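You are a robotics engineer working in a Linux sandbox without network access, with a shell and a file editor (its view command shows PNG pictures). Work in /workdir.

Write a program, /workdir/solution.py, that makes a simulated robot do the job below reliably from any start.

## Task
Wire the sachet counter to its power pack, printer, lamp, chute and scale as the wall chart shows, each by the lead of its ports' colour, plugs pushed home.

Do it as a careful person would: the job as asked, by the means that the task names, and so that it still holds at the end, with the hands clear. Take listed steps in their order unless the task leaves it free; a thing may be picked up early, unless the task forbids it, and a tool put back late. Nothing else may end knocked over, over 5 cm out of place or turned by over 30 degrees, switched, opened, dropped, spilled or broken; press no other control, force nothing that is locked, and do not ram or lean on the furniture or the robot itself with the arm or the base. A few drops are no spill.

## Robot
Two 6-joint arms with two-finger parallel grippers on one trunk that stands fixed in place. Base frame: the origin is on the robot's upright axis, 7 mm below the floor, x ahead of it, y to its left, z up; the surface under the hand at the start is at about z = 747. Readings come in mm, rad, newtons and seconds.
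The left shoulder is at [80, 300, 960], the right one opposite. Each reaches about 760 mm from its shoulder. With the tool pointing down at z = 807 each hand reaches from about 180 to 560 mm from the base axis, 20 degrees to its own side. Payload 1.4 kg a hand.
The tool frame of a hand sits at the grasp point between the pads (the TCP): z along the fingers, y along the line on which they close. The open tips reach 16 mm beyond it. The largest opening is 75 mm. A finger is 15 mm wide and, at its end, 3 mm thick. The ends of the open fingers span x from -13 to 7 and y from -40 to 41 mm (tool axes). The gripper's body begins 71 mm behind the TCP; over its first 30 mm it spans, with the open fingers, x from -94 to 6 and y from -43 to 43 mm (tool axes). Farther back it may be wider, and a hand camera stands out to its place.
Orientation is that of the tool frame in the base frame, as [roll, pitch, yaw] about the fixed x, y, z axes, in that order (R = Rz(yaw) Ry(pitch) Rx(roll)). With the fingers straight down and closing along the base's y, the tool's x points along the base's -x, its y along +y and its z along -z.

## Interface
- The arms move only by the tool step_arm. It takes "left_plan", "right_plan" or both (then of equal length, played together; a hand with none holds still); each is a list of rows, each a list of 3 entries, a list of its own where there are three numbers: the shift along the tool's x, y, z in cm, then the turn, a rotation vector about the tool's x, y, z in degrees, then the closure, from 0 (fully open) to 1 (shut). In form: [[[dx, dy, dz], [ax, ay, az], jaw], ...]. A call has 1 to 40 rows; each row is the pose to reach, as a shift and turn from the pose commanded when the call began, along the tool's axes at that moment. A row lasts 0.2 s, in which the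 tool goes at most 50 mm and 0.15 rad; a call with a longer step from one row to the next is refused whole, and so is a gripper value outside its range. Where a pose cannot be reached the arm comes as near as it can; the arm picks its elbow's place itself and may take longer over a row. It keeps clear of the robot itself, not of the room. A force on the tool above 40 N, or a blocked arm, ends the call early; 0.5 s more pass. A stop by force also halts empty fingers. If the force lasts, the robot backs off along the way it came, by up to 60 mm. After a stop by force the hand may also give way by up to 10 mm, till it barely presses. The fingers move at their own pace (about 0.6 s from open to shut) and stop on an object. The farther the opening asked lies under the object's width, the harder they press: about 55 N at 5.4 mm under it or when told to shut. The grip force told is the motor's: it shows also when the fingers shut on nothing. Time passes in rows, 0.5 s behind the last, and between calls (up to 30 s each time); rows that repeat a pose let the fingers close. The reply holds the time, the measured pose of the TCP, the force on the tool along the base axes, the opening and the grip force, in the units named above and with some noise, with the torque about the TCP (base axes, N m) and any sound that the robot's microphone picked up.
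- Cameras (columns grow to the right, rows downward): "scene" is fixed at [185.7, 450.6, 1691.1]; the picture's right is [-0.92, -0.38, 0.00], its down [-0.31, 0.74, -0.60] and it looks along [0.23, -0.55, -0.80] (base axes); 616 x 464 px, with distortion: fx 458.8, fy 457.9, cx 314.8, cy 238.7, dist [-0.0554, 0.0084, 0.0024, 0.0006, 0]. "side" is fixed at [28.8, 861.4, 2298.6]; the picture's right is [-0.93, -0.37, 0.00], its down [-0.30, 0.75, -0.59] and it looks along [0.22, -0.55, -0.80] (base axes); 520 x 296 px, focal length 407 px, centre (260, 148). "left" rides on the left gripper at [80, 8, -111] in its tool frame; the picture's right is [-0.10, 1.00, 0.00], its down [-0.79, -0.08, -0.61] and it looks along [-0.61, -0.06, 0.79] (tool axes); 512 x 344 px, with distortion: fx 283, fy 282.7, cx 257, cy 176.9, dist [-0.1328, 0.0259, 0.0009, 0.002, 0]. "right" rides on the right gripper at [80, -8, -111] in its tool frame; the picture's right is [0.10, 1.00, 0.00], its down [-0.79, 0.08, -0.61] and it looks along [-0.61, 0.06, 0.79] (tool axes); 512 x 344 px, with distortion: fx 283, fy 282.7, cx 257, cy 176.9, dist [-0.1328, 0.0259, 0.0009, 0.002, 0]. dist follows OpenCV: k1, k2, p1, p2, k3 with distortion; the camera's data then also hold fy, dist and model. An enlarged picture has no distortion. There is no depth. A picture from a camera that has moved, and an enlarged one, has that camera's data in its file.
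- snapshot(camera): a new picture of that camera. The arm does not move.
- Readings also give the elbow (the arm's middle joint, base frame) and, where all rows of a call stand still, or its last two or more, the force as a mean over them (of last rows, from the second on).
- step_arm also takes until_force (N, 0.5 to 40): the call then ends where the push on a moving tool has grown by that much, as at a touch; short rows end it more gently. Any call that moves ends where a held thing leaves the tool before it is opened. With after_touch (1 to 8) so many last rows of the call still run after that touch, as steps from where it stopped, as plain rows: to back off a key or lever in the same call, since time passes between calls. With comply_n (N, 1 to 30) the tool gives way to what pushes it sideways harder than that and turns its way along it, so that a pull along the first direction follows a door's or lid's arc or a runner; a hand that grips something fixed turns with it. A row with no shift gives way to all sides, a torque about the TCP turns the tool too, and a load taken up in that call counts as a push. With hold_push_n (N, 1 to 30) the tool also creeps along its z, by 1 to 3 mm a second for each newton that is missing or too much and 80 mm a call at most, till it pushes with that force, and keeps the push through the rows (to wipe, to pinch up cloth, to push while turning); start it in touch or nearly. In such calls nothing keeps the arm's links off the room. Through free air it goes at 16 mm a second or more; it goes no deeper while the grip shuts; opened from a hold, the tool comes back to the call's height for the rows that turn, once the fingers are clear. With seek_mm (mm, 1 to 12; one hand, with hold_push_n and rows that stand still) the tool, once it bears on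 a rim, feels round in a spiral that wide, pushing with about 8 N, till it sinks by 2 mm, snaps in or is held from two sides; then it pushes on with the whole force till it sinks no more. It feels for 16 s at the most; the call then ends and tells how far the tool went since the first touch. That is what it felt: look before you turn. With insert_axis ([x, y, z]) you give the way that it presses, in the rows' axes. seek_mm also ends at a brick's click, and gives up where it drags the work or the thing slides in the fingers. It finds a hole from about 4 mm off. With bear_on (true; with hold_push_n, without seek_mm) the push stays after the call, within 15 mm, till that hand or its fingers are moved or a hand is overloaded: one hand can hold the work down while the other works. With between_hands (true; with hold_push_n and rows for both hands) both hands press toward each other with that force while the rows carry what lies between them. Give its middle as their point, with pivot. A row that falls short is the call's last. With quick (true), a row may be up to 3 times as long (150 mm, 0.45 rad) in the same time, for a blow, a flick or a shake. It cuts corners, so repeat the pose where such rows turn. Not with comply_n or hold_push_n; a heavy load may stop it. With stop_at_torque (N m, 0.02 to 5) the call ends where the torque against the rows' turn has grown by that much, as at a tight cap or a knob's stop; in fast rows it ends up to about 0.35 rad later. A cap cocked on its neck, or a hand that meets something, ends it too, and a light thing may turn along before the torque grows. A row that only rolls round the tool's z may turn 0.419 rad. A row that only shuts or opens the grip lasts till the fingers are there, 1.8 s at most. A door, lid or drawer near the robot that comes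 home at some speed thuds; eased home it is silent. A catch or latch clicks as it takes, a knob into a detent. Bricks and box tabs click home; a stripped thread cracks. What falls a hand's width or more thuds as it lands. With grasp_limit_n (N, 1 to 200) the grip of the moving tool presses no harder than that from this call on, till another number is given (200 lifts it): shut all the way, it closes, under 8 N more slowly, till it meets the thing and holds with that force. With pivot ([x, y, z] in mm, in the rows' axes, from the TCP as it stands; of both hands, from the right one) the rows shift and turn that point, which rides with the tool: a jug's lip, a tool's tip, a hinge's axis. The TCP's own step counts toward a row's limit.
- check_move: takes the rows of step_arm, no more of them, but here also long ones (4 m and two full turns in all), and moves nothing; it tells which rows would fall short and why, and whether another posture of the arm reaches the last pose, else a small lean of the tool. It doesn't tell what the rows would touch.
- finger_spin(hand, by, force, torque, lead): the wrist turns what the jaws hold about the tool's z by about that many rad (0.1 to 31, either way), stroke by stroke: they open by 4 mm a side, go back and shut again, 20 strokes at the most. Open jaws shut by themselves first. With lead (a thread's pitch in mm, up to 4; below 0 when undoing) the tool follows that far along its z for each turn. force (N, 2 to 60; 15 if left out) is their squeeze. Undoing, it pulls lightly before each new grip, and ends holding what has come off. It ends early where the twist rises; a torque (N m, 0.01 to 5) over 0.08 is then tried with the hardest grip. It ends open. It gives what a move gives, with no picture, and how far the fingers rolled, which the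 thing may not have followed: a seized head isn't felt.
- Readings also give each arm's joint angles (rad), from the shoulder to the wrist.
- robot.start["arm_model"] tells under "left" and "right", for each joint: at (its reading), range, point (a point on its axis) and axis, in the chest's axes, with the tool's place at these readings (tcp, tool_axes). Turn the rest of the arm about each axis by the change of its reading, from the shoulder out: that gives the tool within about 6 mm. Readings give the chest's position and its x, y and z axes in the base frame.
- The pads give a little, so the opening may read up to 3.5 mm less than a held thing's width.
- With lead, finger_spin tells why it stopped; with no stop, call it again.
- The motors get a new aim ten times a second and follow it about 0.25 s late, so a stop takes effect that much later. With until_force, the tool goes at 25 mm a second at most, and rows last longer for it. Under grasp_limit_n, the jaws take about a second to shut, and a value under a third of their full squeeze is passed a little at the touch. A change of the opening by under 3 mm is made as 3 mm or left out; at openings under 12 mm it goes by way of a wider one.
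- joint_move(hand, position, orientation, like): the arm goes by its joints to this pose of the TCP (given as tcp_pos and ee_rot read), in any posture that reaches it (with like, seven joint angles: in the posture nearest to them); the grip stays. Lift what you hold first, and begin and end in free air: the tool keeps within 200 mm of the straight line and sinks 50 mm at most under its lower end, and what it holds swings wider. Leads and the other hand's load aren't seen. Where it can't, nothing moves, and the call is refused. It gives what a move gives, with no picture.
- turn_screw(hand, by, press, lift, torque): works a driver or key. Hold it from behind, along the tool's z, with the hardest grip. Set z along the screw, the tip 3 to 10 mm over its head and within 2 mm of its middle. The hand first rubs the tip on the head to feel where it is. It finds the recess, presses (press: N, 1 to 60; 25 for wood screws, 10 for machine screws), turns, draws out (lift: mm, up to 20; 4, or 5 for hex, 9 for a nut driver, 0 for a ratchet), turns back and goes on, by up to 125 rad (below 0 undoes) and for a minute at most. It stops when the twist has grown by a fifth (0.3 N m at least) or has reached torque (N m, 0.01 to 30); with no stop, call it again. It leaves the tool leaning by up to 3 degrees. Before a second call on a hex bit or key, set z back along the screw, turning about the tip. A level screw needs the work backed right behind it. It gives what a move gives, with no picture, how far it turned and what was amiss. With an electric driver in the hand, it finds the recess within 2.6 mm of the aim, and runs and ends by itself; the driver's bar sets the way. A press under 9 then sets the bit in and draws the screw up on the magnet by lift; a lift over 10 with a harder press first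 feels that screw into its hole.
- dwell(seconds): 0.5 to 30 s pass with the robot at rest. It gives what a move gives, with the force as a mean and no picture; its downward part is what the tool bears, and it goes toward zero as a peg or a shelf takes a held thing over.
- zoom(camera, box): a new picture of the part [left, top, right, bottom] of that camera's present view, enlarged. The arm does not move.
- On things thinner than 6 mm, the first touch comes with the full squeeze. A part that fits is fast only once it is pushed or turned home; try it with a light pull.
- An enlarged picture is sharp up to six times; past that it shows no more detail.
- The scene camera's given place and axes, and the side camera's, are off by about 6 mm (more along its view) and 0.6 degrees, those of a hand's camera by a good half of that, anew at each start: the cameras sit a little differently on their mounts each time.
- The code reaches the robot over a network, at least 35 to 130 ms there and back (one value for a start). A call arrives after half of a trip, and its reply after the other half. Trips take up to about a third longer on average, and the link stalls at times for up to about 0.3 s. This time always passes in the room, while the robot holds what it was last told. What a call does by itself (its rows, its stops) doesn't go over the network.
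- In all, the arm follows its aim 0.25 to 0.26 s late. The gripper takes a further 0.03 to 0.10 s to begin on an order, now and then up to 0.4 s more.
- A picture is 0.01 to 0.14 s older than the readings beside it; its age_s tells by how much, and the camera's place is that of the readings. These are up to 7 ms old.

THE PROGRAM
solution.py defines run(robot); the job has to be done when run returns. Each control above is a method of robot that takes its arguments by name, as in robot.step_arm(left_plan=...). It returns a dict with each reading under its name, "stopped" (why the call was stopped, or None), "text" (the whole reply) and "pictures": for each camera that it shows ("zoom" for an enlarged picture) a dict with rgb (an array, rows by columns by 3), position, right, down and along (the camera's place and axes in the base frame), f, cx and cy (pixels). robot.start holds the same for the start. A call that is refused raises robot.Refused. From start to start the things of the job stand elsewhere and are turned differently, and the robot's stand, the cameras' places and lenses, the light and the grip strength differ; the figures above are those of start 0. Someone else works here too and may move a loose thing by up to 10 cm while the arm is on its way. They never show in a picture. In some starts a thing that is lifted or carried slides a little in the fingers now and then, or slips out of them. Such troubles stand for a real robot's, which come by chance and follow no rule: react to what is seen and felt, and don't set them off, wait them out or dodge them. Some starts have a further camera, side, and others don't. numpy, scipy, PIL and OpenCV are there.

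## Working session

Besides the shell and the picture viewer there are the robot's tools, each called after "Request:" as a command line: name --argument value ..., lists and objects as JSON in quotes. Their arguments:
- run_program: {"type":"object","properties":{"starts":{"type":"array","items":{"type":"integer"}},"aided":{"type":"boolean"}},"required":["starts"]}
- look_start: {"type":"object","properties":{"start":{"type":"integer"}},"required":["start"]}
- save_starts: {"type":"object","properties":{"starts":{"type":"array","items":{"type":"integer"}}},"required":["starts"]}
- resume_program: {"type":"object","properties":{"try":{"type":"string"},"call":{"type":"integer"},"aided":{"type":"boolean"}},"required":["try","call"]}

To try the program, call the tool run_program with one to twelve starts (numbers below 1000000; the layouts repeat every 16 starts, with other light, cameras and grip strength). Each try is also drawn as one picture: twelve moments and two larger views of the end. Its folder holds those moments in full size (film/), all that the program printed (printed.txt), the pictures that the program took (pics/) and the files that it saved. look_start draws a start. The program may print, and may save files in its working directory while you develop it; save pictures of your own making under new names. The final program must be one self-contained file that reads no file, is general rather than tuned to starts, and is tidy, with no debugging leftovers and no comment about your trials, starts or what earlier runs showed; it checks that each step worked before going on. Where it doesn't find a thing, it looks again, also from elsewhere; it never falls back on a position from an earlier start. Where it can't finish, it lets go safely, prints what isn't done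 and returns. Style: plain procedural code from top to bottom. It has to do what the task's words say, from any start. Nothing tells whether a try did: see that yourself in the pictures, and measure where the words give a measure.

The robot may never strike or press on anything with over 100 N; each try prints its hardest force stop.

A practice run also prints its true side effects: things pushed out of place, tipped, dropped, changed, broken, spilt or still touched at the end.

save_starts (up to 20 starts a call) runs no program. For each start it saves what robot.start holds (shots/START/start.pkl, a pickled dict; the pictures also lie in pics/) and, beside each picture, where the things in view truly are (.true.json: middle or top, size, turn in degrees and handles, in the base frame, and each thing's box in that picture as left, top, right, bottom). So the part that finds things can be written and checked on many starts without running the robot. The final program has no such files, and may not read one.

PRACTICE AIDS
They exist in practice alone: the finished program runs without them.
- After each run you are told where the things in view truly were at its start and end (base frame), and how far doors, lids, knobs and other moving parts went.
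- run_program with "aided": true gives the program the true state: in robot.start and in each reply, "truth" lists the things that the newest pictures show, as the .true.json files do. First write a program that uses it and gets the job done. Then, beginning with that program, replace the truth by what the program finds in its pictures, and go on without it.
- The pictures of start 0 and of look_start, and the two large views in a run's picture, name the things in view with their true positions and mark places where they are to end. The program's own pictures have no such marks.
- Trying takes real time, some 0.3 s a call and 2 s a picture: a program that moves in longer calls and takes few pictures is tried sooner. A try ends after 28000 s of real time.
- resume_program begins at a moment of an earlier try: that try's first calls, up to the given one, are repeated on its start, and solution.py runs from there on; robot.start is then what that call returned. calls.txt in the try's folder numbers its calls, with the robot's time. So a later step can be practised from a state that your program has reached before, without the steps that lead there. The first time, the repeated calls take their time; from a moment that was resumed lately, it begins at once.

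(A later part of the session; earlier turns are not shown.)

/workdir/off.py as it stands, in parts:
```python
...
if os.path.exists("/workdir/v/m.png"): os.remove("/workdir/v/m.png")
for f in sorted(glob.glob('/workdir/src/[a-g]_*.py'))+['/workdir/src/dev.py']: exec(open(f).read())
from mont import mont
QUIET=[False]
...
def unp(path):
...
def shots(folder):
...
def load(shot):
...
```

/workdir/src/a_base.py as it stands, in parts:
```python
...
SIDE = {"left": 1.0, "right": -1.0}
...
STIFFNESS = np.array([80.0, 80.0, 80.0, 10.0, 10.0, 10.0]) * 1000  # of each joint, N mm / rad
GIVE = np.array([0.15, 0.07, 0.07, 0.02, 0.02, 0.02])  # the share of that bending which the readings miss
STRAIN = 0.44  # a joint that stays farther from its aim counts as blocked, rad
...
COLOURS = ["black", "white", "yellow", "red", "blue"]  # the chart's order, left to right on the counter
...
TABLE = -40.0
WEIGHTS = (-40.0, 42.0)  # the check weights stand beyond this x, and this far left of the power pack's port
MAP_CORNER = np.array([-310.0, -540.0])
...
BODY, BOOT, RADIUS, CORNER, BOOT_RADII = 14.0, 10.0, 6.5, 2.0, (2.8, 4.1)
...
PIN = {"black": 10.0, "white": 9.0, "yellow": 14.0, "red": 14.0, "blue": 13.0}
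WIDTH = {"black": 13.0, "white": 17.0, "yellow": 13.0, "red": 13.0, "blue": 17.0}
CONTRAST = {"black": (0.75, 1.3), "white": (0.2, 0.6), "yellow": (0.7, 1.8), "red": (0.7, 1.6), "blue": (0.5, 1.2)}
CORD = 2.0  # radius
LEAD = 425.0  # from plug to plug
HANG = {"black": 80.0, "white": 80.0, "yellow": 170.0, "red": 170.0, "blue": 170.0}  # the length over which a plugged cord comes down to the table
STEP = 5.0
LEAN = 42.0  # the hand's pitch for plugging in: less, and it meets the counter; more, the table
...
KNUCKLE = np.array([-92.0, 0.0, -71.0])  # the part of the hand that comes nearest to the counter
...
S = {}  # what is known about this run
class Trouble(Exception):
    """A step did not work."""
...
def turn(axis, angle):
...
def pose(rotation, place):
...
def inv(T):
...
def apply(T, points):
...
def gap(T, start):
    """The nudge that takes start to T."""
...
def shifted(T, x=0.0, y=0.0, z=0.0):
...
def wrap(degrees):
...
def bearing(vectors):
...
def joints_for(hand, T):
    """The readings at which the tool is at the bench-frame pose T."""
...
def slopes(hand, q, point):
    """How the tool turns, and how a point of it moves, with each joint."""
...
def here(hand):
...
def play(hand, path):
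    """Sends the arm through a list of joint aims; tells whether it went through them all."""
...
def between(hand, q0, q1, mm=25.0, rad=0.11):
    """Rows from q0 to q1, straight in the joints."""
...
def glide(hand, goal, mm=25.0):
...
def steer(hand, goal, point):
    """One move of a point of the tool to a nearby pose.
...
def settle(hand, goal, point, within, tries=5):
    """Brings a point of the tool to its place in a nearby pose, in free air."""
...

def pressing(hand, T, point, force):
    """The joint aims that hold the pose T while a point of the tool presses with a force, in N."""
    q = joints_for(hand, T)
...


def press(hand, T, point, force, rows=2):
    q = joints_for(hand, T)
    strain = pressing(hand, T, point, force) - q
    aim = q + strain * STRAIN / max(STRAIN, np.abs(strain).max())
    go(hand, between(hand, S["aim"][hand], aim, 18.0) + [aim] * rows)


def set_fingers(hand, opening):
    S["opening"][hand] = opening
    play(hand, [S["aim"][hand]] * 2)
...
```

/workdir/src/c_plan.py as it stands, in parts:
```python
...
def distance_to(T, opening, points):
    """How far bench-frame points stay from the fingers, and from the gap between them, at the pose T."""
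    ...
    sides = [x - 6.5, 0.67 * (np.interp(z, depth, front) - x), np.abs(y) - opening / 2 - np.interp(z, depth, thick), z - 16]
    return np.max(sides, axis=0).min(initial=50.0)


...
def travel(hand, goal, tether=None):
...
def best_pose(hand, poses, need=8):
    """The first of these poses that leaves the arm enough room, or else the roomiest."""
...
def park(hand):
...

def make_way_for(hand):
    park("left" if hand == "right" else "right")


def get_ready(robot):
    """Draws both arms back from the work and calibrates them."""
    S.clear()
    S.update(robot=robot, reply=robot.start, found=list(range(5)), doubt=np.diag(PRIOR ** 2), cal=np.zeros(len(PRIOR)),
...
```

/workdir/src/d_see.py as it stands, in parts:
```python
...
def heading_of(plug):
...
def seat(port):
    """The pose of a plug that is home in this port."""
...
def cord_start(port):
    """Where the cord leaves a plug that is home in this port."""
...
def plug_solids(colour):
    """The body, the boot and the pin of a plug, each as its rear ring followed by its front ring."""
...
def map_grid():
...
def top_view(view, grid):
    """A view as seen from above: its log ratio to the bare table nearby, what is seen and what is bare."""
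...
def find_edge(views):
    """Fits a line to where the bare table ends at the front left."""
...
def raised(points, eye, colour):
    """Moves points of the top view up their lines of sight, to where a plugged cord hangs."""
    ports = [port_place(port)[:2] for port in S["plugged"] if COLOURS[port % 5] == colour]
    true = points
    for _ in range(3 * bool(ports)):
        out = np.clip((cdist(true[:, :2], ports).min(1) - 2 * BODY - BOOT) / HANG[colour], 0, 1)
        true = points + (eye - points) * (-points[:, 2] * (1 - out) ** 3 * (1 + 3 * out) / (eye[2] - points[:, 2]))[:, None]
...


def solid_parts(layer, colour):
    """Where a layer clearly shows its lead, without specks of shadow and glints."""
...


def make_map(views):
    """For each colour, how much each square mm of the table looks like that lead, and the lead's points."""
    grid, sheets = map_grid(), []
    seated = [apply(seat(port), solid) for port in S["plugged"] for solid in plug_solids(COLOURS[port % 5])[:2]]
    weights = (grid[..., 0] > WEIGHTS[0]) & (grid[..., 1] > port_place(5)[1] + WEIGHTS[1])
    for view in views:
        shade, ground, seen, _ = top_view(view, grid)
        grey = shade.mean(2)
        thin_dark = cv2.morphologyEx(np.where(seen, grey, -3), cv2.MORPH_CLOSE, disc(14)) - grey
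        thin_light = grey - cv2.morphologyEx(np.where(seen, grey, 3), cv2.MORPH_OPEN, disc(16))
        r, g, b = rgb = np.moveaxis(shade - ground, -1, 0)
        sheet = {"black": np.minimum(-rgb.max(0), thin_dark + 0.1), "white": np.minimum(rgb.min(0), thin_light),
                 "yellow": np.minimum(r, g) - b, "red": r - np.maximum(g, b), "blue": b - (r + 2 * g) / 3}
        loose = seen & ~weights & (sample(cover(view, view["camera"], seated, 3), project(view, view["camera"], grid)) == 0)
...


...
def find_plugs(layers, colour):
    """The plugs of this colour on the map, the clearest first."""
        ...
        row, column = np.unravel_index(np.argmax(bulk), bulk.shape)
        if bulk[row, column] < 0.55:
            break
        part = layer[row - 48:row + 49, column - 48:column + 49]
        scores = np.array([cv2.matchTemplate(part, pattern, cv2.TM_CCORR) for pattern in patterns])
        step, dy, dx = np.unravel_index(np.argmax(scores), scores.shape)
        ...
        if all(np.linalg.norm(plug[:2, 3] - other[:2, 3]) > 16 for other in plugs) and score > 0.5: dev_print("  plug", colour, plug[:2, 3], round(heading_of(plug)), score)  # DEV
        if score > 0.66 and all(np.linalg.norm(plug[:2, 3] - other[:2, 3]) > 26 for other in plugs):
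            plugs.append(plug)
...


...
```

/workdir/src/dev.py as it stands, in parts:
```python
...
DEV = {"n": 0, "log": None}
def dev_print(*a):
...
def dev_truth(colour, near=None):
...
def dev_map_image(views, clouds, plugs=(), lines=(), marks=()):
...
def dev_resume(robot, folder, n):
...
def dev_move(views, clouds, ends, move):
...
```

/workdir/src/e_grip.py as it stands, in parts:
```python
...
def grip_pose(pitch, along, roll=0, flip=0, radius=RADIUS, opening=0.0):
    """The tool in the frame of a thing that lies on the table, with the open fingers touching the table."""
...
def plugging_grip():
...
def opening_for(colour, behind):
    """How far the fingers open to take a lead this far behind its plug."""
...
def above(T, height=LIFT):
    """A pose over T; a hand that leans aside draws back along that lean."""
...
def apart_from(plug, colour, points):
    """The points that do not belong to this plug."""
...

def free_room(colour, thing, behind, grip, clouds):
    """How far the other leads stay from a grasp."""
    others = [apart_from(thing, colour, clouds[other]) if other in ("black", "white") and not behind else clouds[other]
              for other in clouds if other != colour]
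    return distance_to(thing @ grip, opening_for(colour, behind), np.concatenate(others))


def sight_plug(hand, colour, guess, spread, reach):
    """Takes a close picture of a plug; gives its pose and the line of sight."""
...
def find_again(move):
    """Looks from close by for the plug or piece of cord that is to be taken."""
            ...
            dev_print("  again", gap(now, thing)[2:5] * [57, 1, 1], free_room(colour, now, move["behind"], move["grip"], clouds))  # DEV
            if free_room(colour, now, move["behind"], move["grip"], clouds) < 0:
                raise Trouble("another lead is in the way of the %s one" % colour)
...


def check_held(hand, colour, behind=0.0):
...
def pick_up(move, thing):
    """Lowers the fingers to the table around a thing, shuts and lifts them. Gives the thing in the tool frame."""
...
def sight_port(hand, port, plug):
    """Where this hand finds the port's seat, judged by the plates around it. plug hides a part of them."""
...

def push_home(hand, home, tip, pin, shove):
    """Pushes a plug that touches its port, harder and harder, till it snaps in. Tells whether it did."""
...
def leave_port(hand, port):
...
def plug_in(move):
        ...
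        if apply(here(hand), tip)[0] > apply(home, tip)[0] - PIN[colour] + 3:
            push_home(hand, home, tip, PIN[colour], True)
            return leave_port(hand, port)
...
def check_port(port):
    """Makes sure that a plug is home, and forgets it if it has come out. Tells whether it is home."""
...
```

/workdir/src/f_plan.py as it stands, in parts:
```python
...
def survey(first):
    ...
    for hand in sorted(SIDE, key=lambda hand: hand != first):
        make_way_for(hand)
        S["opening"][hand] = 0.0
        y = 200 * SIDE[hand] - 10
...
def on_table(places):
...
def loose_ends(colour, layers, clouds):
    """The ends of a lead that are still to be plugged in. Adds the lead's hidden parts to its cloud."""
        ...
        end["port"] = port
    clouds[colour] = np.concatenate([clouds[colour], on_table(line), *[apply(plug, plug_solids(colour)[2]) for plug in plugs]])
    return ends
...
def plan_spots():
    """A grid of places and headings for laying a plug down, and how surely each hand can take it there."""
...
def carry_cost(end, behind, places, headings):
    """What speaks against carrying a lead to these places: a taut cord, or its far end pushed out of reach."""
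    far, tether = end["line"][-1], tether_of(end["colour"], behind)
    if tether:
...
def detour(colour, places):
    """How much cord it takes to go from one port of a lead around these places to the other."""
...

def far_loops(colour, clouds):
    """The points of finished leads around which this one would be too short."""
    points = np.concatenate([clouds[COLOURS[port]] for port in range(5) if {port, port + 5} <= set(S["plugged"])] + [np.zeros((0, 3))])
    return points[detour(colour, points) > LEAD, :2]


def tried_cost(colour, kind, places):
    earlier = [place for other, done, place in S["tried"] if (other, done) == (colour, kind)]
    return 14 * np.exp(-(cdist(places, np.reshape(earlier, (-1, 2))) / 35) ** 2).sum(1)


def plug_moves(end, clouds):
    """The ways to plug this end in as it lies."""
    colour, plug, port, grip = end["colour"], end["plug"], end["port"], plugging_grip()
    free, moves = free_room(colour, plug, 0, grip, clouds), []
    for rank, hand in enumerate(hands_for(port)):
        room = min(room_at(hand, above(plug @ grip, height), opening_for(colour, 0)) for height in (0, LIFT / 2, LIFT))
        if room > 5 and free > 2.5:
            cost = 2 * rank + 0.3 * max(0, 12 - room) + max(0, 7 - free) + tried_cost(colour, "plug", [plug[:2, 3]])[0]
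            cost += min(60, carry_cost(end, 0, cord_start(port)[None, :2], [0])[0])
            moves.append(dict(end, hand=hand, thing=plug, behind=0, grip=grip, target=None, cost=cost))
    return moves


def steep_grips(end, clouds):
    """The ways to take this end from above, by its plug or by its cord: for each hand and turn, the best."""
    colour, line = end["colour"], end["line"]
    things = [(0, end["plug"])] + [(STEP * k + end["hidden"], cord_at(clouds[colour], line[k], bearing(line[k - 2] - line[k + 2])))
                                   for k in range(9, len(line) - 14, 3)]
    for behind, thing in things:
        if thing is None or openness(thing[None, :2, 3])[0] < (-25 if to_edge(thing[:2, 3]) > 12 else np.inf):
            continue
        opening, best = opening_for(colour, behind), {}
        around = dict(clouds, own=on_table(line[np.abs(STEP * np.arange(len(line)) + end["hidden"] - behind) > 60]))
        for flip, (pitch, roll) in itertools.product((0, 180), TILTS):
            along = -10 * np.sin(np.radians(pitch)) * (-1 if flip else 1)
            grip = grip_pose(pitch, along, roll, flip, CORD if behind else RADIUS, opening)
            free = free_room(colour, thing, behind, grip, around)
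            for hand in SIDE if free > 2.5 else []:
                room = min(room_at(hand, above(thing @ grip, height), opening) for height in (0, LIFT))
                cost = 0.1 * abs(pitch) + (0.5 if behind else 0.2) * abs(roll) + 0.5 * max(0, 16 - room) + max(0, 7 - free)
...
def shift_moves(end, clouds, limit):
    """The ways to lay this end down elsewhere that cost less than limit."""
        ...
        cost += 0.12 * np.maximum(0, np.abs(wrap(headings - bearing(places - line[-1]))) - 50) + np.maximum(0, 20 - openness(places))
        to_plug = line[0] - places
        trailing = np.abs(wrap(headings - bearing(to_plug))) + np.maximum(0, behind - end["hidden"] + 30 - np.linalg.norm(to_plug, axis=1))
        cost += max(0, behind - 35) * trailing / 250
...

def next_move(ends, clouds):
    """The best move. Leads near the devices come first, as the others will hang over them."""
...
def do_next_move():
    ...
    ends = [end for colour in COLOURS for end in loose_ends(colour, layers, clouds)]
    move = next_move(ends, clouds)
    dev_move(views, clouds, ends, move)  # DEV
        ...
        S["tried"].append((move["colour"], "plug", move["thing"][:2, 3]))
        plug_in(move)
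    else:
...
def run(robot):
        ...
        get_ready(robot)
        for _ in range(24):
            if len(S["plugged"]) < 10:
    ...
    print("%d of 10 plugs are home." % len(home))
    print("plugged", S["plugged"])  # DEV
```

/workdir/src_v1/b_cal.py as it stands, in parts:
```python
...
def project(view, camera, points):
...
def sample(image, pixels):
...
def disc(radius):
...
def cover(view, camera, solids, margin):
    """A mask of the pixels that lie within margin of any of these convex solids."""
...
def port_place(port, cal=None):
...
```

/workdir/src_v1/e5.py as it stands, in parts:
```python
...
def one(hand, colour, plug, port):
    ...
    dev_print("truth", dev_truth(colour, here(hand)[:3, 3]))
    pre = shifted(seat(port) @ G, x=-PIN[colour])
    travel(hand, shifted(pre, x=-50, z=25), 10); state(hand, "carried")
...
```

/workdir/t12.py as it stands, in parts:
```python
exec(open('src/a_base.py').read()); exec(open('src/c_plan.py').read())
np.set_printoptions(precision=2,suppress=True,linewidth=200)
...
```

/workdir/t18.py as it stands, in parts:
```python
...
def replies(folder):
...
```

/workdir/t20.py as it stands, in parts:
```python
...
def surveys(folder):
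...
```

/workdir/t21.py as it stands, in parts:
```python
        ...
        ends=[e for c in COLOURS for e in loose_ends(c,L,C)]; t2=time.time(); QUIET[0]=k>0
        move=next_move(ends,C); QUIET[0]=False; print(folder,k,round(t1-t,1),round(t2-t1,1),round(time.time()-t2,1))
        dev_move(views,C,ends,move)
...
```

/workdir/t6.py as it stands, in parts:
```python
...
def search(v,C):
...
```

```bash
cd /workdir && cat > ed.py <<'E'
import re
def rep(f,a,b,n=1):
    p='/workdir/src/'+f; s=open(p).read(); assert s.count(a)==n,(f,a,s.count(a)); open(p,'w').write(s.replace(a,b))
def fn(f,name,new):
    """replace a whole top-level function"""
    p='/workdir/src/'+f; s=open(p).read(); m=re.search(r'^def %s\(.*?(?=^(def |# ----|class )|\Z)'%name,s,re.S|re.M); assert m,name
    open(p,'w').write(s[:m.start()]+(new.strip('\n')+'\n\n\n' if new.strip() else '')+s[m.end():])
E
python3 - <<'E'
from ed import *
rep('a_base.py','''CONTRAST = {"black": (0.75, 1.3), "white": (0.2, 0.6), "yellow": (0.7, 1.8), "red": (0.7, 1.6), "blue": (0.5, 1.2)}''',
 '''CONTRAST = {"black": 1.0, "white": 0.32, "yellow": 1.1, "red": 1.0, "blue": 0.8}  # against the table, as a log ratio''')
rep('a_base.py','''HANG = {"black": 80.0, "white": 80.0, "yellow": 170.0, "red": 170.0, "blue": 170.0}''','HANG = 190.0')
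rep('d_see.py','HANG[colour]','HANG')
fn('d_see.py','solid_parts','''
def solid_parts(mask, sure):
    """The patches of a mask that hold enough sure points."""
    labels = cv2.connectedComponents(np.uint8(mask))[1]
    return mask & (np.bincount(labels.ravel(), sure.ravel())[labels] > 30)


def map_sheet(view, grid):
    """How much each point of a top view looks like each lead, where the leads are, and how well it is seen."""
    shade, ground, seen, _ = top_view(view, grid)
    seated = [apply(seat(port), solid) for port in S["plugged"] for solid in plug_solids(COLOURS[port % 5])[:2]]
    weights = (grid[..., 0] > WEIGHTS[0]) & (grid[..., 1] > port_place(5)[1] + WEIGHTS[1])
    loose = seen & ~weights & (sample(cover(view, view["camera"], seated, 3), project(view, view["camera"], grid)) == 0)
    grey = shade.mean(2)
    dark = cv2.morphologyEx(np.where(seen, grey, -3), cv2.MORPH_CLOSE, disc(14)) - grey
    ridge, light = (grey - cv2.morphologyEx(np.where(seen, grey, 3), cv2.MORPH_OPEN, disc(size)) for size in (4, 16))
    r, g, b = rgb = np.moveaxis(shade - ground, -1, 0)
    layers = {"black": np.minimum(-rgb.max(0), dark + 0.1), "white": np.minimum(rgb.min(0), light),
              "yellow": np.minimum(r, g) - b, "red": r - np.maximum(g, b), "blue": b - (r + 2 * g) / 3}
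    layers = {colour: np.float32(layer / CONTRAST[colour] * loose) for colour, layer in layers.items()}
    masks = {colour: (layer > (0.7 if colour == "black" else 0.4)) & (grid[..., 0] < -9) for colour, layer in layers.items()}
    masks["white"] &= (ridge > 0.12) | (layers["white"] > 0.85)
    masks = {colour: solid_parts(mask, layers[colour] > (1.0 if colour == "black" else 0.45)) for colour, mask in masks.items()}
    inner = np.minimum(cv2.distanceTransform(np.uint8(seen), cv2.DIST_L2, 3), 30)
    return layers, masks, inner / np.linalg.norm(grid - view["camera"][:3, 3], axis=2) ** 2
''')
fn('d_see.py','make_map','''
def make_map(views):
    """For each colour, how much each square mm of the table looks like that lead, and the lead's points."""
    grid, layers, clouds = map_grid(), {}, {}
    sheets, masks, worths = zip(*[map_sheet(view, grid) for view in views])
    best = np.max(worths, axis=0)
    for colour in COLOURS:
        layers[colour] = np.max([sheet[colour] * (worth == best) for sheet, worth in zip(sheets, worths)], axis=0)
        points = np.concatenate([raised(grid[mask[colour] & (worth > 0.8 * best)], view["camera"][:3, 3], colour)
                                 for view, mask, worth in zip(views, masks, worths)])
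        clouds[colour] = np.unique(np.round(points / 2) * 2, axis=0)
    return layers, clouds
''')
rep('d_see.py','''        if bulk[row, column] < 0.55:
            break
        part = layer[row - 48:row + 49, column - 48:column + 49]
''','''        if bulk[row, column] < 0.5:
            break
        part = layer[row - 48:row + 49, column - 48:column + 49] / bulk[row, column]
        part = np.clip(3 * part - (1.5 if colour == "black" else 1.0), 0, 1)
''')
E
cat > t25.py <<'E'
# plug detection against the truth in all surveys (every 3rd) and close views
from t20 import *
import off
LOG=[]
off.dev_print=lambda *a: LOG.append(a) if a[0]=='  plug' else None
res={c:([],[]) for c in COLOURS}
for folder in sys.argv[1:]:
    R=unp(f'runs/{folder}/replies.pkl'); svs=surveys(folder); sh={s[0]:s for s in shots(folder)}
    import re
    close=sorted({int(m) for m in re.findall(r'\|(\d+)\] (?:  again|TROUBLE the \w+ lead has moved)',open(f'runs/{folder}/log.txt').read())})
    edge=None
    for sv in svs[::4]+[[sh[n]] for n in close]:
        views=[load(s) for s in sv]
        if edge is None: find_edge(views); edge=S['edge']
        S['edge']=edge
        L,C=make_map(views)
        for c in COLOURS:
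            T=[]
            for n,_,r in R:
                if sv[0][0]-3<=n<=sv[-1][0]: S['reply']=r; T+=dev_truth(c)
            LOG.clear(); find_plugs(L,c); done=[]
            for _,_,p,h,sc in LOG:
                if any(np.linalg.norm(p-q)<26 for q in done): continue
                done.append(p)
                ok=any(np.linalg.norm(t[:2]-p)<12 and abs(wrap(t[3]-h))<15 for t in T)
                res[c][0 if ok else 1].append((round(float(sc),2),folder[-7:],sv[-1][0],p.astype(int).tolist()))
            for t in T:
                if t[2]<-20 and len(sv)>1 and not any(np.linalg.norm(t[:2]-q)<26 for q in done): done.append(t[:2]); print('missed',folder,sv[-1][0],c,t.round())
for c in COLOURS: print(c,len(res[c][0]),sorted(res[c][0])[:4],'\n   false',len(res[c][1]),sorted(res[c][1])[-5:])
E
python3 t25.py 015_start0 015_start1 014_start6 014_start10 > /tmp/a.txt & python3 t25.py 015_start2 015_start3 014_start5 014_start11 > /tmp/b.txt; wait; cat /tmp/a.txt /tmp/b.txt | cut -c1-260 | head -40
```

```text
black 24 [(0.59, '_start1', 785, [-225, -263]), (0.77, '_start0', 566, [-228, -159]), (0.77, '_start1', 393, [-173, 161]), (0.77, '_start1', 501, [-173, 161])] 
   false 82 [(0.85, '_start1', 308, [-233, -282]), (0.87, '_start1', 727, [-182, 171]), (0.9, '_start6', 98, [-31, -151]), (0.97, 'start10', 101, [-212, 154]), (0.97, 'start10', 101, [-165, -252])]
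white 31 [(0.82, '_start1', 533, [-78, 218]), (0.85, '_start0', 566, [-126, 276]), (0.86, '_start0', 102, [-128, 276]), (0.86, '_start0', 263, [-126, 277])] 
   false 12 [(0.9, '_start0', 663, [-19, -260]), (0.92, 'start10', 101, [-36, 135]), (0.96, '_start6', 98, [-137, 164]), (0.96, 'start10', 101, [-33, -297]), (0.97, '_start6', 98, [-100, -211])]
yellow 28 [(0.82, '_start0', 105, [-221, -305]), (0.89, '_start0', 147, [-222, -305]), (0.96, '_start0', 189, [-224, -300]), (0.96, '_start0', 263, [-215, 126])] 
   false 17 [(0.98, '_start0', 941, [-213, 125]), (0.98, 'start10', 101, [-225, -304]), (0.99, '_start6', 98, [-221, -213]), (0.99, 'start10', 101, [-250, 120]), (1.0, '_start6', 98, [-217, 190])]
red 51 [(0.78, '_start0', 189, [-23, -307]), (0.83, '_start0', 603, [-20, -309]), (0.84, '_start0', 571, [-20, -309]), (0.84, '_start0', 873, [-19, -309])] 
   false 57 [(0.97, '_start1', 649, [-42, 156]), (0.99, '_start6', 98, [-150, 104]), (0.99, '_start6', 98, [-64, -309]), (0.99, 'start10', 101, [-114, 266]), (1.0, 'start10', 101, [-93, -155])]
blue 46 [(0.85, '_start0', 906, [-136, 22]), (0.85, '_start1', 795, [-63, -8]), (0.85, '_start1', 851, [-62, -6]), (0.86, '_start1', 98, [-24, 115])] 
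   false 16 [(0.97, '_start0', 941, [-136, -37]), (0.98, 'start10', 101, [-150, 105]), (0.98, 'start10', 101, [-144, -328]), (0.99, '_start6', 98, [-190, -269]), (0.99, '_start6', 98, [-167, 161])]
black 15 [(0.61, '_start3', 824, [-17, 288]), (0.8, '_start2', 221, [-130, 286]), (0.81, '_start2', 248, [-130, 286]), (0.81, '_start2', 311, [-105, 323])] 
   false 126 [(0.95, '_start5', 98, [-247, -194]), (0.97, '_start2', 430, [-65, 66]), (0.97, '_start5', 98, [-191, 237]), (0.98, '_start2', 509, [-164, 91]), (0.98, '_start3', 98, [-119, -128])]
white 25 [(0.52, '_start2', 430, [-59, 128]), (0.63, '_start2', 138, [-11, -307]), (0.74, '_start2', 858, [-125, 3]), (0.86, '_start2', 509, [-59, 137])] 
   false 33 [(0.97, '_start3', 328, [-102, 200]), (0.97, '_start3', 383, [-125, -209]), (0.97, '_start3', 462, [-91, 226]), (0.97, '_start5', 98, [-100, -248]), (0.97, 'start11', 98, [-119, -204])]
yellow 20 [(0.55, '_start2', 184, [-236, 118]), (0.92, '_start2', 463, [-242, 122]), (0.97, '_start3', 98, [-267, 139]), (0.97, '_start3', 757, [-267, 139])] 
   false 29 [(0.99, '_start3', 521, [-217, -284]), (0.99, '_start3', 639, [-217, -284]), (0.99, '_start3', 757, [-217, -284]), (0.99, '_start5', 98, [-238, -308]), (0.99, '_start5', 98, [-228, 125])]
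red 11 [(0.81, '_start3', 824, [-44, 248]), (0.89, '_start2', 430, [-86, 107]), (0.91, '_start3', 617, [-49, 239]), (0.94, '_start2', 243, [-30, 86])] 
   false 56 [(0.98, '_start3', 757, [-48, 249]), (0.98, '_start5', 98, [-15, 254]), (0.98, 'start11', 98, [-41, -315]), (0.99, '_start2', 463, [-215, 102]), (0.99, '_start5', 98, [-50, -132])]
blue 28 [(0.74, '_start2', 858, [-134, 37]), (0.83, '_start2', 509, [-102, 138]), (0.86, '_start2', 896, [-129, 49]), (0.87, '_start2', 924, [-128, 50])] 
   false 20 [(0.98, '_start3', 639, [-193, -272]), (0.98, '_start5', 98, [-138, 132]), (0.99, '_start3', 757, [-193, -273]), (0.99, '_start5', 98, [-184, -259]), (0.99, 'start11', 98, [-164, -243])]
```

```bash
cd /workdir && cat > t25.py <<'E'
# margin between the last true plug's score and the first spare one
from t20 import *
import off
LOG=[]
off.dev_print=lambda *a: LOG.append(a) if a[0]=='  plug' else None
res={c:([],[]) for c in COLOURS}; ims=[]
for folder in sys.argv[1:]:
    edge=None
    for sv in surveys(folder)[::4]:
        views=[load(s) for s in sv]
        if edge is None: find_edge(views); edge=S['edge']
        S['edge']=edge
        L,C=make_map(views)
        for c in COLOURS:
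            LOG.clear(); find_plugs(L,c); done=[]; sc=[]
            for _,_,p,h,s in LOG:
                if not any(np.linalg.norm(p-q)<26 for q in done): done.append(p); sc.append(int(100*s))
            n=2-sum(COLOURS[p%5]==c for p in S['plugged']); sc+=[0,0,0]
            res[c][0].extend(sc[:n]); res[c][1].append(sc[n])
        ims.append(dev_map_image(views,C)[1][:,150:950,::-1])
for c in COLOURS: print(c,sorted(res[c][0])[:8],sorted(res[c][1])[-8:])
ims=ims[2::3][:8]
cv2.imwrite('v/m.png',cv2.resize(np.vstack([np.hstack(ims[i:i+2]) for i in range(0,len(ims)-1,2)]),None,fx=0.8,fy=0.8,interpolation=cv2.INTER_AREA))
E
python3 t25.py 015_start0 015_start1 015_start2 015_start3 014_start6 014_start10 014_start5 014_start11
```

```text
black [65, 76, 76, 76, 77, 78, 78, 79] [64, 64, 65, 65, 66, 67, 67, 68]
white [74, 84, 85, 85, 86, 86, 86, 87] [51, 51, 52, 52, 53, 53, 62, 67]
yellow [96, 96, 96, 97, 97, 97, 97, 97] [61, 63, 69, 69, 69, 69, 70, 70]
red [94, 95, 95, 96, 96, 96, 96, 96] [0, 51, 51, 55, 59, 60, 61, 63]
blue [73, 85, 91, 92, 93, 93, 93, 94] [0, 50, 51, 86, 87, 87, 91, 95]
```

View /workdir/v/m.png

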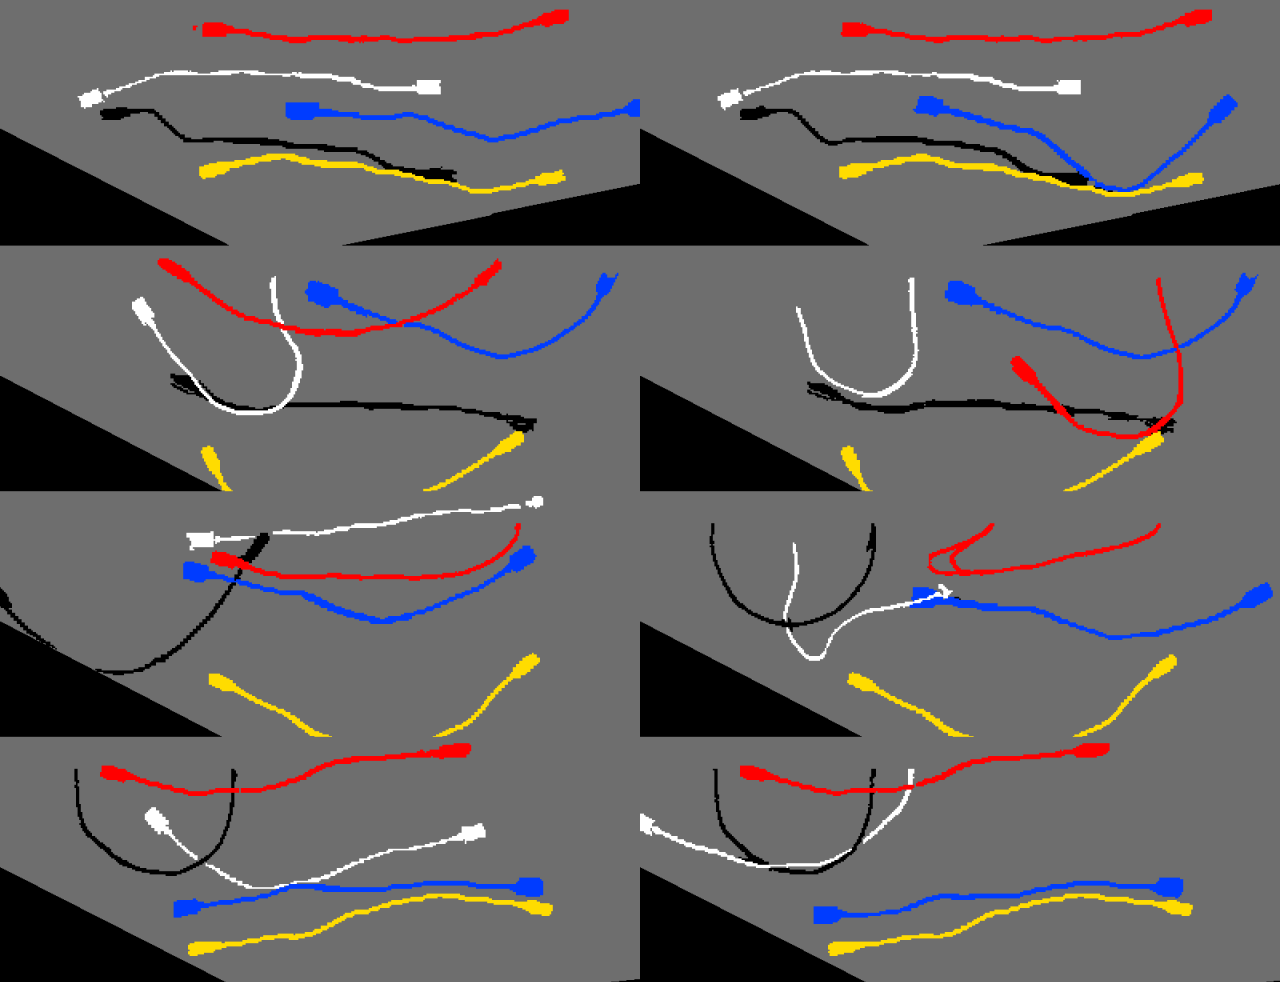

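```bash
cd /workdir && python3 - <<'E'
from ed import *
rep('d_see.py','''    masks = {colour: (layer > (0.7 if colour == "black" else 0.4)) & (grid[..., 0] < -9) for colour, layer in layers.items()}
''','''    masks = {colour: (layer > np.maximum(0.4, 0.5 * cv2.dilate(layer, disc(3)))) & (grid[..., 0] < -9) for colour, layer in layers.items()}
    masks["black"] &= layers["black"] > 0.7
''')
rep('d_see.py','if score > 0.66 and','if score > 0.71 and')
fn('a_base.py','press','''
def press(hand, T, point, force, rows=2):
    """Presses with a force. What the wrist cannot keep up of it comes as a short shove."""
    q = joints_for(hand, T)
    strain = (1 + GIVE) * (slopes(hand, q, point)[3:].T @ force) / STIFFNESS
    steady = q + strain * STRAIN / max(STRAIN, np.abs(strain).max())
    shove = between(hand, steady, q + strain, 47.0, 0.145)
    return play(hand, between(hand, S["aim"][hand], steady, 18.0) + shove + shove[::-1] + [steady] * (rows - 2))
''')
fn('a_base.py','pressing','')
fn('e_grip.py','free_room','''
def free_room(colour, thing, behind, grip, clouds):
    """How far the other leads stay from a grasp. Those that hang in the air are less surely placed."""
    others = np.concatenate([apart_from(thing, colour, clouds[other]) if other in ("black", "white") and not behind else clouds[other]
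                             for other in clouds if other != colour])
    doubt = np.clip((others[:, 2] - TABLE - 8) / 2, 0, 5)
    return (distance_to(thing @ grip, opening_for(colour, behind), others) - doubt).min(initial=50.0)
''')
rep('c_plan.py','return np.max(sides, axis=0).min(initial=50.0)','return np.max(sides, axis=0)')
rep('e_grip.py','if free_room(colour, now, move["behind"], move["grip"], clouds) < 0:','if free_room(colour, now, move["behind"], move["grip"], clouds) < -2:')
fn('e_grip.py','push_home','''
def push_home(hand, home, tip, pin):
    """Pushes a plug that touches its port, harder and harder while it goes in. Tells whether it snapped home."""
    snapped, short = False, apply(home, tip)[0] - apply(here(hand), tip)[0]
    for force in (5, 9, 13, 17, 21, 25, 30, 35):
        if force > 13 and short > pin - 2.5 or force > 25 and short > 5.5 or short < -8:
            break
        through = press(hand, shifted(home, x=min(5 - short, 2)), tip, [force, 0, 0], 4)
        snapped, short = "snap" in S["reply"]["text"], apply(home, tip)[0] - apply(here(hand), tip)[0]
        dev_print("  push", force, apply(here(hand), tip) - apply(home, tip) + [pin, 0, 0], turn("z", -S["cal"][0]) @ S["reply"][hand + "_wrist_force"], gap(here(hand), home)[:3] * 57)  # DEV
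        if snapped or not through or S["reply"][hand + "_width"] < 2 * RADIUS - 3.5:
            break
    press(hand, shifted(home, *(apply(here(hand), tip) - apply(home, tip))), tip, [1, 0, 0])
    return snapped
''')
fn('e_grip.py','plug_in','''
def take_plug(move):
    """Takes a plug from behind, after two close looks from different sides. Gives it in the tool frame."""
    hand, colour = move["hand"], move["colour"]
    S["opening"][hand] = opening_for(colour, 0)
    travel(hand, best_pose(hand, [above(move["thing"] @ grip_pose(pitch, -13), 50 + pitch) for pitch in (15, 25, 35, LEAN)]))
    first, steep = sight_plug(hand, colour, find_again(move), [0.1, 2, 4, 4, 1.5, 0.1], 30)
    travel(hand, above(first @ move["grip"], 26))
    plug, flat = sight_plug(hand, colour, first, [3, 3, 1.5, 0.1, 2, 3.5], 26)
    along = np.linalg.lstsq(np.c_[flat, steep], first[:3, 3] - plug[:3, 3], rcond=None)[0][0]
    return pick_up(move, pose(turn("z", np.radians(heading_of(plug))), plug[:3, 3] + flat * np.clip(along, -7, 7)))


def plug_in(hand, port, held):
    """Carries the held plug to its port, lines it up by sight and pushes it in."""
    colour, grip = COLOURS[port % 5], plugging_grip()
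    before = best_pose(hand, [shifted(seat(port) @ inv(held), x=x) for x in (-55, -45, -35, -25)])
    away = min(PIN[colour] + 20, seat(port)[0, 3] - (before @ held)[0, 3])
    travel(hand, shifted(before, z=24), tether_of(colour))
    glide(hand, shifted(seat(port) @ inv(held), x=-away, z=-2), 10)
    for attempt in range(5):
        check_held(hand, colour)
        plug, _ = sight_plug(hand, colour, here(hand) @ held, [1.5, 3, 0.8, 1, 0.5, 1.5], 19)
        held = inv(here(hand)) @ plug
        dev_print("  held", gap(grip @ held, np.eye(4)) * [57, 57, 57, 1, 1, 1], S["reply"][hand + "_width"])  # DEV
        home, tip = sight_port(hand, port, plug) @ inv(held), apply(held, [BODY + PIN[colour], 0, 0])
        if apply(home, KNUCKLE)[0] > 0 or np.abs(gap(grip @ held, np.eye(4))[:3]).max() > 0.2:
            raise Trouble("the %s plug sits askew in the fingers" % colour)
        settle(hand, shifted(home, x=-PIN[colour] - 3), tip, [2, 0.9, 0.9])
        steer(hand, shifted(home, x=-PIN[colour] + 2), tip)
        dev_print("  touch", apply(here(hand), tip) - apply(home, tip) + [PIN[colour], 0, 0])  # DEV
        check_held(hand, colour)
        snapped = push_home(hand, home, tip, PIN[colour])
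        deep = apply(here(hand), tip)[0] > apply(home, tip)[0] - 4
        if snapped or deep and (attempt > 0 or hand in S["stopped"]):
            leave_port(hand, port)
            return snapped or check_port(port)
        if hand in S["stopped"]:
            break
        for pull in (4, 8, 12, 16):
            if apply(here(hand), tip)[0] > apply(home, tip)[0] - PIN[colour] + 2.5:
                press(hand, shifted(home, x=-PIN[colour]), tip, [-pull, 0, 0], 4)
                dev_print("  pull", pull, apply(here(hand), tip) - apply(home, tip) + [PIN[colour], 0, 0])  # DEV
        if apply(here(hand), tip)[0] > apply(home, tip)[0] - PIN[colour] + 2.5:
            push_home(hand, home, tip, PIN[colour])
            leave_port(hand, port)
            return check_port(port)
        glide(hand, shifted(home, x=-away), 7)
    raise Trouble("the %s plug does not go in" % colour)
''')
rep('e_grip.py','PIN[colour], True)','PIN[colour])')
rep('e_grip.py','''    make_way_for(hand)
    home, out = sight_seated''','''    make_way_for(hand)
    home, out = sight_seated''')
fn('c_plan.py','make_way_for','''
def make_way_for(hand):
    """Parks the other arm, and this one too if it has been stopped."""
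    for arm in SIDE:
        if arm != hand or arm in S["stopped"]:
            park(arm)
''')
fn('f_plan.py','far_loops','''
def far_loops(colour, clouds):
    """The points of finished leads around which this one would be too short."""
    points = np.concatenate([clouds[other] for other in COLOURS if len(ports_of(other)) == 2] + [np.zeros((0, 3))])
    return points[detour(colour, points) > LEAD - 60, :2]


def crossings(end, layers, clouds):
    """For each lead that lies over this one, how far behind the plug it does so."""
    along = np.arange(0, STEP * (len(end["line"]) - 1) + 1)
    line = np.array([np.interp(along, STEP * np.arange(len(end["line"])), part) for part in end["line"].T]).T
    shown, over = sample(layers[end["colour"]], line - MAP_CORNER), {}
    for other in COLOURS:
        if other != end["colour"] and len(clouds[other]):
            apart, nearest = cKDTree(clouds[other][:, :2]).query(line)
            hanging = (clouds[other][nearest, 2] > TABLE + 12) | (len(ports_of(other)) == 2)
            under = (apart < 3) & (hanging | (shown < 0.4 * np.median(shown)))
            if under.any():
                over[other] = along[under] + end["hidden"]
    return over


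def beyond(start, places, points):
    """How far the straight ways from start to these places go past a cloud of points."""
    first = np.full(90, np.inf)
    for spread in (-3, 0, 3):
        np.minimum.at(first, np.int32((bearing(points - start) + spread) % 360 // 4) % 90, np.linalg.norm(points - start, axis=1))
    return np.linalg.norm(places - start, axis=1) - first[np.int32(bearing(places - start) % 360 // 4) % 90]


def tangle_cost(end, behind, start, places, clouds):
    """What speaks against carrying a lead that lies under others: it lifts them, or hooks round them."""
    cost = np.zeros(len(places))
    for other, along in end["over"].items():
        finished, points = len(ports_of(other)) == 2, clouds[other][:, :2]
        cost += max(0, 130 - np.abs(along - behind).min()) * (0.1 if finished else 0.2)
        if along.max() > behind:
            cost += np.clip(beyond(start, places, points) / 100, 0, 1) * (6 if finished else 35)
            far = points[detour(end["colour"], points) > LEAD - 60]
            cost += np.clip(beyond(start, places, far) / 40, 0, 1) * 150 * finished
    return cost
''')
fn('e_grip.py','tether_of','''
def ports_of(colour):
    """The ports that a lead is plugged into."""
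    return [port for port in S["plugged"] if COLOURS[port % 5] == colour]


def tether_of(colour, behind=0.0):
    """Where a lead is already plugged in, and how far from there the hand may carry it."""
    return (cord_start(ports_of(colour)[0]), LEAD - behind - 65) if ports_of(colour) else None
''')
rep('d_see.py','ports = [port_place(port)[:2] for port in S["plugged"] if COLOURS[port % 5] == colour]','ports = [port_place(port)[:2] for port in ports_of(colour)]')
rep('f_plan.py','''            cost += min(60, carry_cost(end, 0, cord_start(port)[None, :2], [0])[0])
''','''            cost += min(60, carry_cost(end, 0, goal, [0])[0]) + tangle_cost(end, 0, plug[:2, 3], goal, clouds)[0]
''')
rep('f_plan.py','free, moves = free_room(colour, plug, 0, grip, clouds), []','free, goal, moves = free_room(colour, plug, 0, grip, clouds), cord_start(port)[None, :2], []')
rep('f_plan.py','''        to_plug = line[0] - places
''','''        cost += tangle_cost(end, behind, thing[:2, 3], places, clouds)
        to_plug = line[0] - places
''')
rep('f_plan.py','*[apply(plug, plug_solids(colour)[2]) for plug in plugs]])','*[on_table(apply(plug, solid)[:, :2]) for plug in plugs for solid in plug_solids(colour)]])')
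fn('f_plan.py','next_move','''
def next_move(ends, layers, clouds):
    """The best move. Leads on top come first, and those near the devices, as the others will hang over them."""
    best = {"cost": np.inf}
    seated = [apply(seat(port), solid) for port in S["plugged"] for solid in plug_solids(COLOURS[port % 5])[:2]]
    clouds = dict(clouds, seated=np.concatenate(seated + [np.zeros((0, 3))]))
    for end in ends:
        end["over"], out = crossings(end, layers, clouds), -end["line"][:, 0].mean()
        begun = ports_of(end["colour"]) or any(colour == end["colour"] for colour, _, _ in S["tried"][-1:])
        waiting = 0.15 * out + 0.4 * min(out, 110) + 25 * sum(not ports_of(other) for other in end["over"])
        end["turn"] = (0 if begun else waiting) + 20 * (end["port"] < 5 and not ports_of(end["colour"]))
    for end in sorted(ends, key=lambda end: end["turn"]):
        moves = plug_moves(end, clouds) if end["plug"] is not None else []
        limit = min([best["cost"] - end["turn"]] + [move["cost"] for move in moves])
        if limit > 12:
            moves += shift_moves(end, clouds, limit)
        dev_print("  end", end["colour"], end["port"], end["line"][0].round(), end["plug"] is not None, round(end["hidden"]), {c: (int(a.min()), int(a.max())) for c, a in end["over"].items()}, round(end["turn"]), [(m["hand"][0], m["behind"], m["target"] is None, round(m["cost"])) for m in moves[-2:]])  # DEV
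        best = min([best] + [dict(move, cost=move["cost"] + end["turn"]) for move in moves], key=lambda move: move["cost"])
    return best if "hand" in best else None
''')
rep('f_plan.py','move = next_move(ends, clouds)','move = next_move(ends, layers, clouds)')
rep('f_plan.py','        plug_in(move)','        plug_in(move["hand"], move["port"], take_plug(move))')
rep('f_plan.py','''    print("plugged", S["plugged"])  # DEV''','''    dev_end(home)  # DEV''')
rep('f_plan.py','range(24)','range(36)')
open('src/dev.py','a').write('''
import builtins
def print(*a):
    if a[0] == "Setback:": DEV["setbacks"] = DEV.get("setbacks", 0) + 1
    elif a[0] == "Giving up:": builtins.print(*a)
def dev_end(home):
    builtins.print("home", len(home), "plugged", len(S["plugged"]), "setbacks", DEV.get("setbacks", 0))
''')
E
sed -i 's/next_move(ends,C)/next_move(ends,L,C)/' t21.py
cat > src/x1.py <<'E'
def run(robot):
    dev_resume(robot, "015_start1", 148)
    attempt(plug_in, "right", 9, inv(plugging_grip()) @ pose(np.eye(3), [2, 0, 0]))
    attempt(check_port, 9)
    dev_end([])
E
cat src/[a-f]_*.py src/dev.py src/x1.py > solution.py && python3 -c "import solution"; cat > t26.py <<'E'
# planner on given surveys: run:n
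from t20 import *
for a in sys.argv[1:]:
    folder,ns=a.split(':'); svs=surveys(folder)
    views=[load(s) for s in svs[0]]; QUIET[0]=True; find_edge(views); plan_spots(); keep={k:S[k] for k in ("edge","spots","handy")}
    for n in map(int,ns.split(',')):
        sv=min(svs,key=lambda s:abs(s[-1][0]-n)); views=[load(s) for s in sv]; S.update(keep); QUIET[0]=True
        L,C=make_map(views); ends=[e for c in COLOURS for e in loose_ends(c,L,C)]; QUIET[0]=os.environ.get('V')!='1'; t=time.time()
        move=next_move(ends,L,C); QUIET[0]=False; print(a,n,round(time.time()-t,1),end=' '); dev_move(views,C,ends,move); DEV.setdefault('ims',[]).append(DEV['map'][:,130:1010,::-1])
ims=DEV['ims']+[DEV['ims'][0]*0]
cv2.imwrite('v/m.png',cv2.resize(np.vstack([np.hstack(ims[i:i+2]) for i in range(0,len(ims)-1,2)]),None,fx=0.8,fy=0.8,interpolation=cv2.INTER_AREA))
E
V=1 python3 t26.py 015_start2:333,641 015_start1:98 | sed -e 's/  */ /g' -e 's/array//g' | cut -c1-170
```

```text
Traceback (most recent call last):
  File "/workdir/t26.py", line 9, in <module>
    move=next_move(ends,L,C); QUIET[0]=False; print(a,n,round(time.time()-t,1),end=' '); dev_move(views,C,ends,move); DEV.setdefault('ims',[]).append(DEV['map'][:,130:1010,::-1])
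                                              ~~~~~^^^^^^^^^^^^^^^^^^^^^^^^^^^^^^^^^^^^
TypeError: print() got an unexpected keyword argument 'end'
```

Request:
resume_program --try "015_start1" --call 148 --aided true

```text
start 1: the program crashed; ended at 164 s after 4 calls; force stops 0; side effects: scale lead b is still touched; picture: runs/016_start1/film.png
truly, at the start (base frame, mm): black lead middle [346.0, -53.0, 735.0]; black plug middle [353.0, 159.0, 738.0], turned -21.0 degrees; black plug middle [335.0, -267.0, 738.0], turned 167.0 degrees; white lead middle [366.0, -12.0, 737.0]; white plug middle [447.0, 159.0, 738.0], turned -53.0 degrees; white plug middle [399.0, -209.0, 738.0], turned -175.0 degrees; yellow lead middle [226.0, -67.0, 731.0]; yellow plug middle [265.0, 119.0, 738.0], turned -61.0 degrees; yellow plug middle [311.0, -257.0, 738.0], turned -143.0 degrees; red lead middle [455.0, -9.0, 736.0]; red plug middle [497.0, 183.0, 738.0], turned -39.0 degrees; red plug middle [525.0, -208.0, 738.0], turned -155.0 degrees; blue lead middle [490.0, -92.0, 735.0]; blue plug middle [508.0, 125.0, 738.0], turned -5.0 degrees; blue plug middle [472.0, -308.0, 738.0], turned 175.0 degrees; large check weight middle [502.0, 449.0, 764.0], turned 4.0 degrees
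truly, at the end (base frame, mm): black lead middle [346.0, -53.0, 735.0]; black plug middle [353.0, 159.0, 738.0], turned -21.0 degrees; black plug middle [335.0, -267.0, 738.0], turned 167.0 degrees; white lead middle [366.0, -12.0, 737.0]; white plug middle [447.0, 159.0, 738.0], turned -53.0 degrees; white plug middle [398.0, -209.0, 738.0], turned -175.0 degrees; yellow lead middle [226.0, -67.0, 731.0]; yellow plug middle [265.0, 119.0, 738.0], turned -61.0 degrees; yellow plug middle [311.0, -257.0, 738.0], turned -143.0 degrees; red lead middle [453.0, -19.0, 736.0]; red plug middle [496.0, 183.0, 738.0], turned -29.0 degrees; red plug middle [522.0, -212.0, 739.0], turned -137.0 degrees; blue lead middle [445.0, -213.0, 743.0]; blue plug middle [478.0, -3.0, 738.0], turned -17.0 degrees; blue plug middle [516.0, -369.0, 772.0], turned -86.0 degrees; large check weight middle [506.0, 395.0, 764.0], turned 4.0 degrees
Traceback (most recent call last):
  File "solution.py", line 1685, in run
    attempt(plug_in, "right", 9, inv(plugging_grip()) @ pose(np.eye(3), [2, 0, 0]))
    ~~~~~~~^^^^^^^^^^^^^^^^^^^^^^^^^^^^^^^^^^^^^^^^^^^^^^^^^^^^^^^^^^^^^^^^^^^^^^^^
  File "solution.py", line 1577, in attempt
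    return step(*arguments)
  File "solution.py", line 1241, in plug_in
    plug, _ = sight_plug(hand, colour, here(hand) @ held, [1.5, 3, 0.8, 1, 0.5, 1.5], 19)
              ~~~~~~~~~~^^^^^^^^^^^^^^^^^^^^^^^^^^^^^^^^^^^^^^^^^^^^^^^^^^^^^^^^^^^^^^^^^
  File "solution.py", line 1113, in sight_plug
    plug, match = fit_plug(view, colour, guess, spread)
                  ~~~~~~~~^^^^^^^^^^^^^^^^^^^^^^^^^^^^^
  File "solution.py", line 1058, in fit_plug
    dev_fit([view], colour, guess, plug, match[order[0]])  # DEV
    ~~~~~~~^^^^^^^^^^^^^^^^^^^^^^^^^^^^^^^^^^^^^^^^^^^^^^
  File "solution.py", line 1666, in dev_fit
    dev_print("  fit", colour, gap(inv(guess) @ plug, np.eye(4)) * [57.3, 57.3, 57.3, 1, 1, 1], match)
    ~~~~~~~~~^^^^^^^^^^^^^^^^^^^^^^^^^^^^^^^^^^^^^^^^^^^^^^^^^^^^^^^^^^^^^^^^^^^^^^^^^^^^^^^^^^^^^^^^^
  File "solution.py", line 1611, in dev_print
    print("[%s|%d]" % (S["reply"].get("t"), DEV["n"]), *[round(float(x), 2) if isinstance(x, (float, np.floating)) else x for x in a], file=DEV["log"], flush=True)
    ~~~~~^^^^^^^^^^^^^^^^^^^^^^^^^^^^^^^^^^^^^^^^^^^^^^^^^^^^^^^^^^^^^^^^^^^^^^^^^^^^^^^^^^^^^^^^^^^^^^^^^^^^^^^^^^^^^^^^^^^^^^^^^^^^^^^^^^^^^^^^^^^^^^^^^^^^^^^^^^
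TypeError: print() got an unexpected keyword argument 'file'
```

```bash
cd /workdir && python3 - <<'E'
from ed import *
rep('dev.py','''def print(*a):
    if a[0] == "Setback:": DEV["setbacks"] = DEV.get("setbacks", 0) + 1
    elif a[0] == "Giving up:": builtins.print(*a)
''','''def print(*a, **k):
    first = a[0] if a and isinstance(a[0], str) else ""
    if first == "Setback:": DEV["setbacks"] = DEV.get("setbacks", 0) + 1
    elif not first.startswith("Not done") and "plugs are home" not in first: builtins.print(*a, **k)
''')
E
cat src/[a-f]_*.py src/dev.py src/x1.py > solution.py; V=1 python3 t26.py 015_start2:333,641 015_start1:98 | sed -e 's/  */ /g' -e 's/array//g' | cut -c1-170
```

```text
 end black 5 [-110. 315.] True 0 {'red': (366, 373)} 0 [('l', 0, True, 20)]
 end red 3 [-31. 86.] True 0 {'blue': (361, 363)} 0 []
 end black 0 [-78. -98.] True 0 {'red': (62, 69)} 20 [('l', 0, True, 45)]
 end white 6 [-43. 117.] True 0 {'red': (53, 69)} 20 []
 end white 1 [ -14. -310.] True 0 {'red': (366, 382)} 40 []
 end yellow 7 [-219. -269.] True 0 {} 86 []
 end blue 9 [ -86. -264.] True 0 {'black': (348, 351)} 88 []
 end yellow 2 [-242. 114.] True 0 {} 106 [('r', 0, True, 3)]
 end blue 4 [-92. 136.] True 0 {'black': (89, 92)} 108 [('r', 0, True, 16)]
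015_start2:333,641 333 0.5 MOVE left black 5 behind 0 [([-109., 318., 65.])] grip [ 0.7 0. -0.7] 20
 end white 1 [ -42. -168.] True 0 {'black': (289, 316), 'red': (120, 127), 'blue': (277, 345)} 0 [('r', 0, False, 38)]
 end blue 9 [ -93. -261.] True 0 {'black': (404, 425), 'white': (406, 440), 'red': (27, 170)} 66 []
 end blue 4 [-110. 140.] True 0 {'black': (15, 36), 'white': (0, 34), 'red': (270, 413)} 86 []
 end yellow 7 [-220. -268.] True 0 {} 86 []
 end yellow 2 [-242. 115.] True 0 {} 106 [('r', 0, True, 3)]
015_start2:333,641 641 0.2 MOVE right white 1 behind 0 [([ -42., -168., -70.]), ([-70., 15., -40.])] grip [ 0.3 0.4 -0.9] 38
 end red 8 [ -31. -219.] True 0 {} 44 [('r', 0, False, 25)]
 end blue 9 [ -88. -313.] True 0 {'red': (187, 197)} 58 []
 end red 3 [-28. 176.] True 0 {} 64 []
 end blue 4 [-26. 112.] True 0 {'red': (238, 248)} 78 []
 end yellow 7 [-248. -247.] True 0 {} 83 [('r', 0, True, 7)]
 end white 6 [-82. 154.] True 0 {'black': (310, 310)} 95 []
 end black 5 [-172. 160.] True 0 {'white': (117, 257)} 99 []
 end yellow 2 [-268. 127.] True 0 {} 103 []
 end white 1 [-155. -211.] True 0 {'black': (125, 125)} 115 [('l', 0, True, 11)]
 end black 0 [-224. -265.] True 0 {'white': (183, 323)} 119 []
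015_start1:98 98 0.6 MOVE right red 8 behind 0 [([ -31., -219., -70.]), ([-150., -335., -80.])] grip [-0. 0.4 -0.9] 70
```

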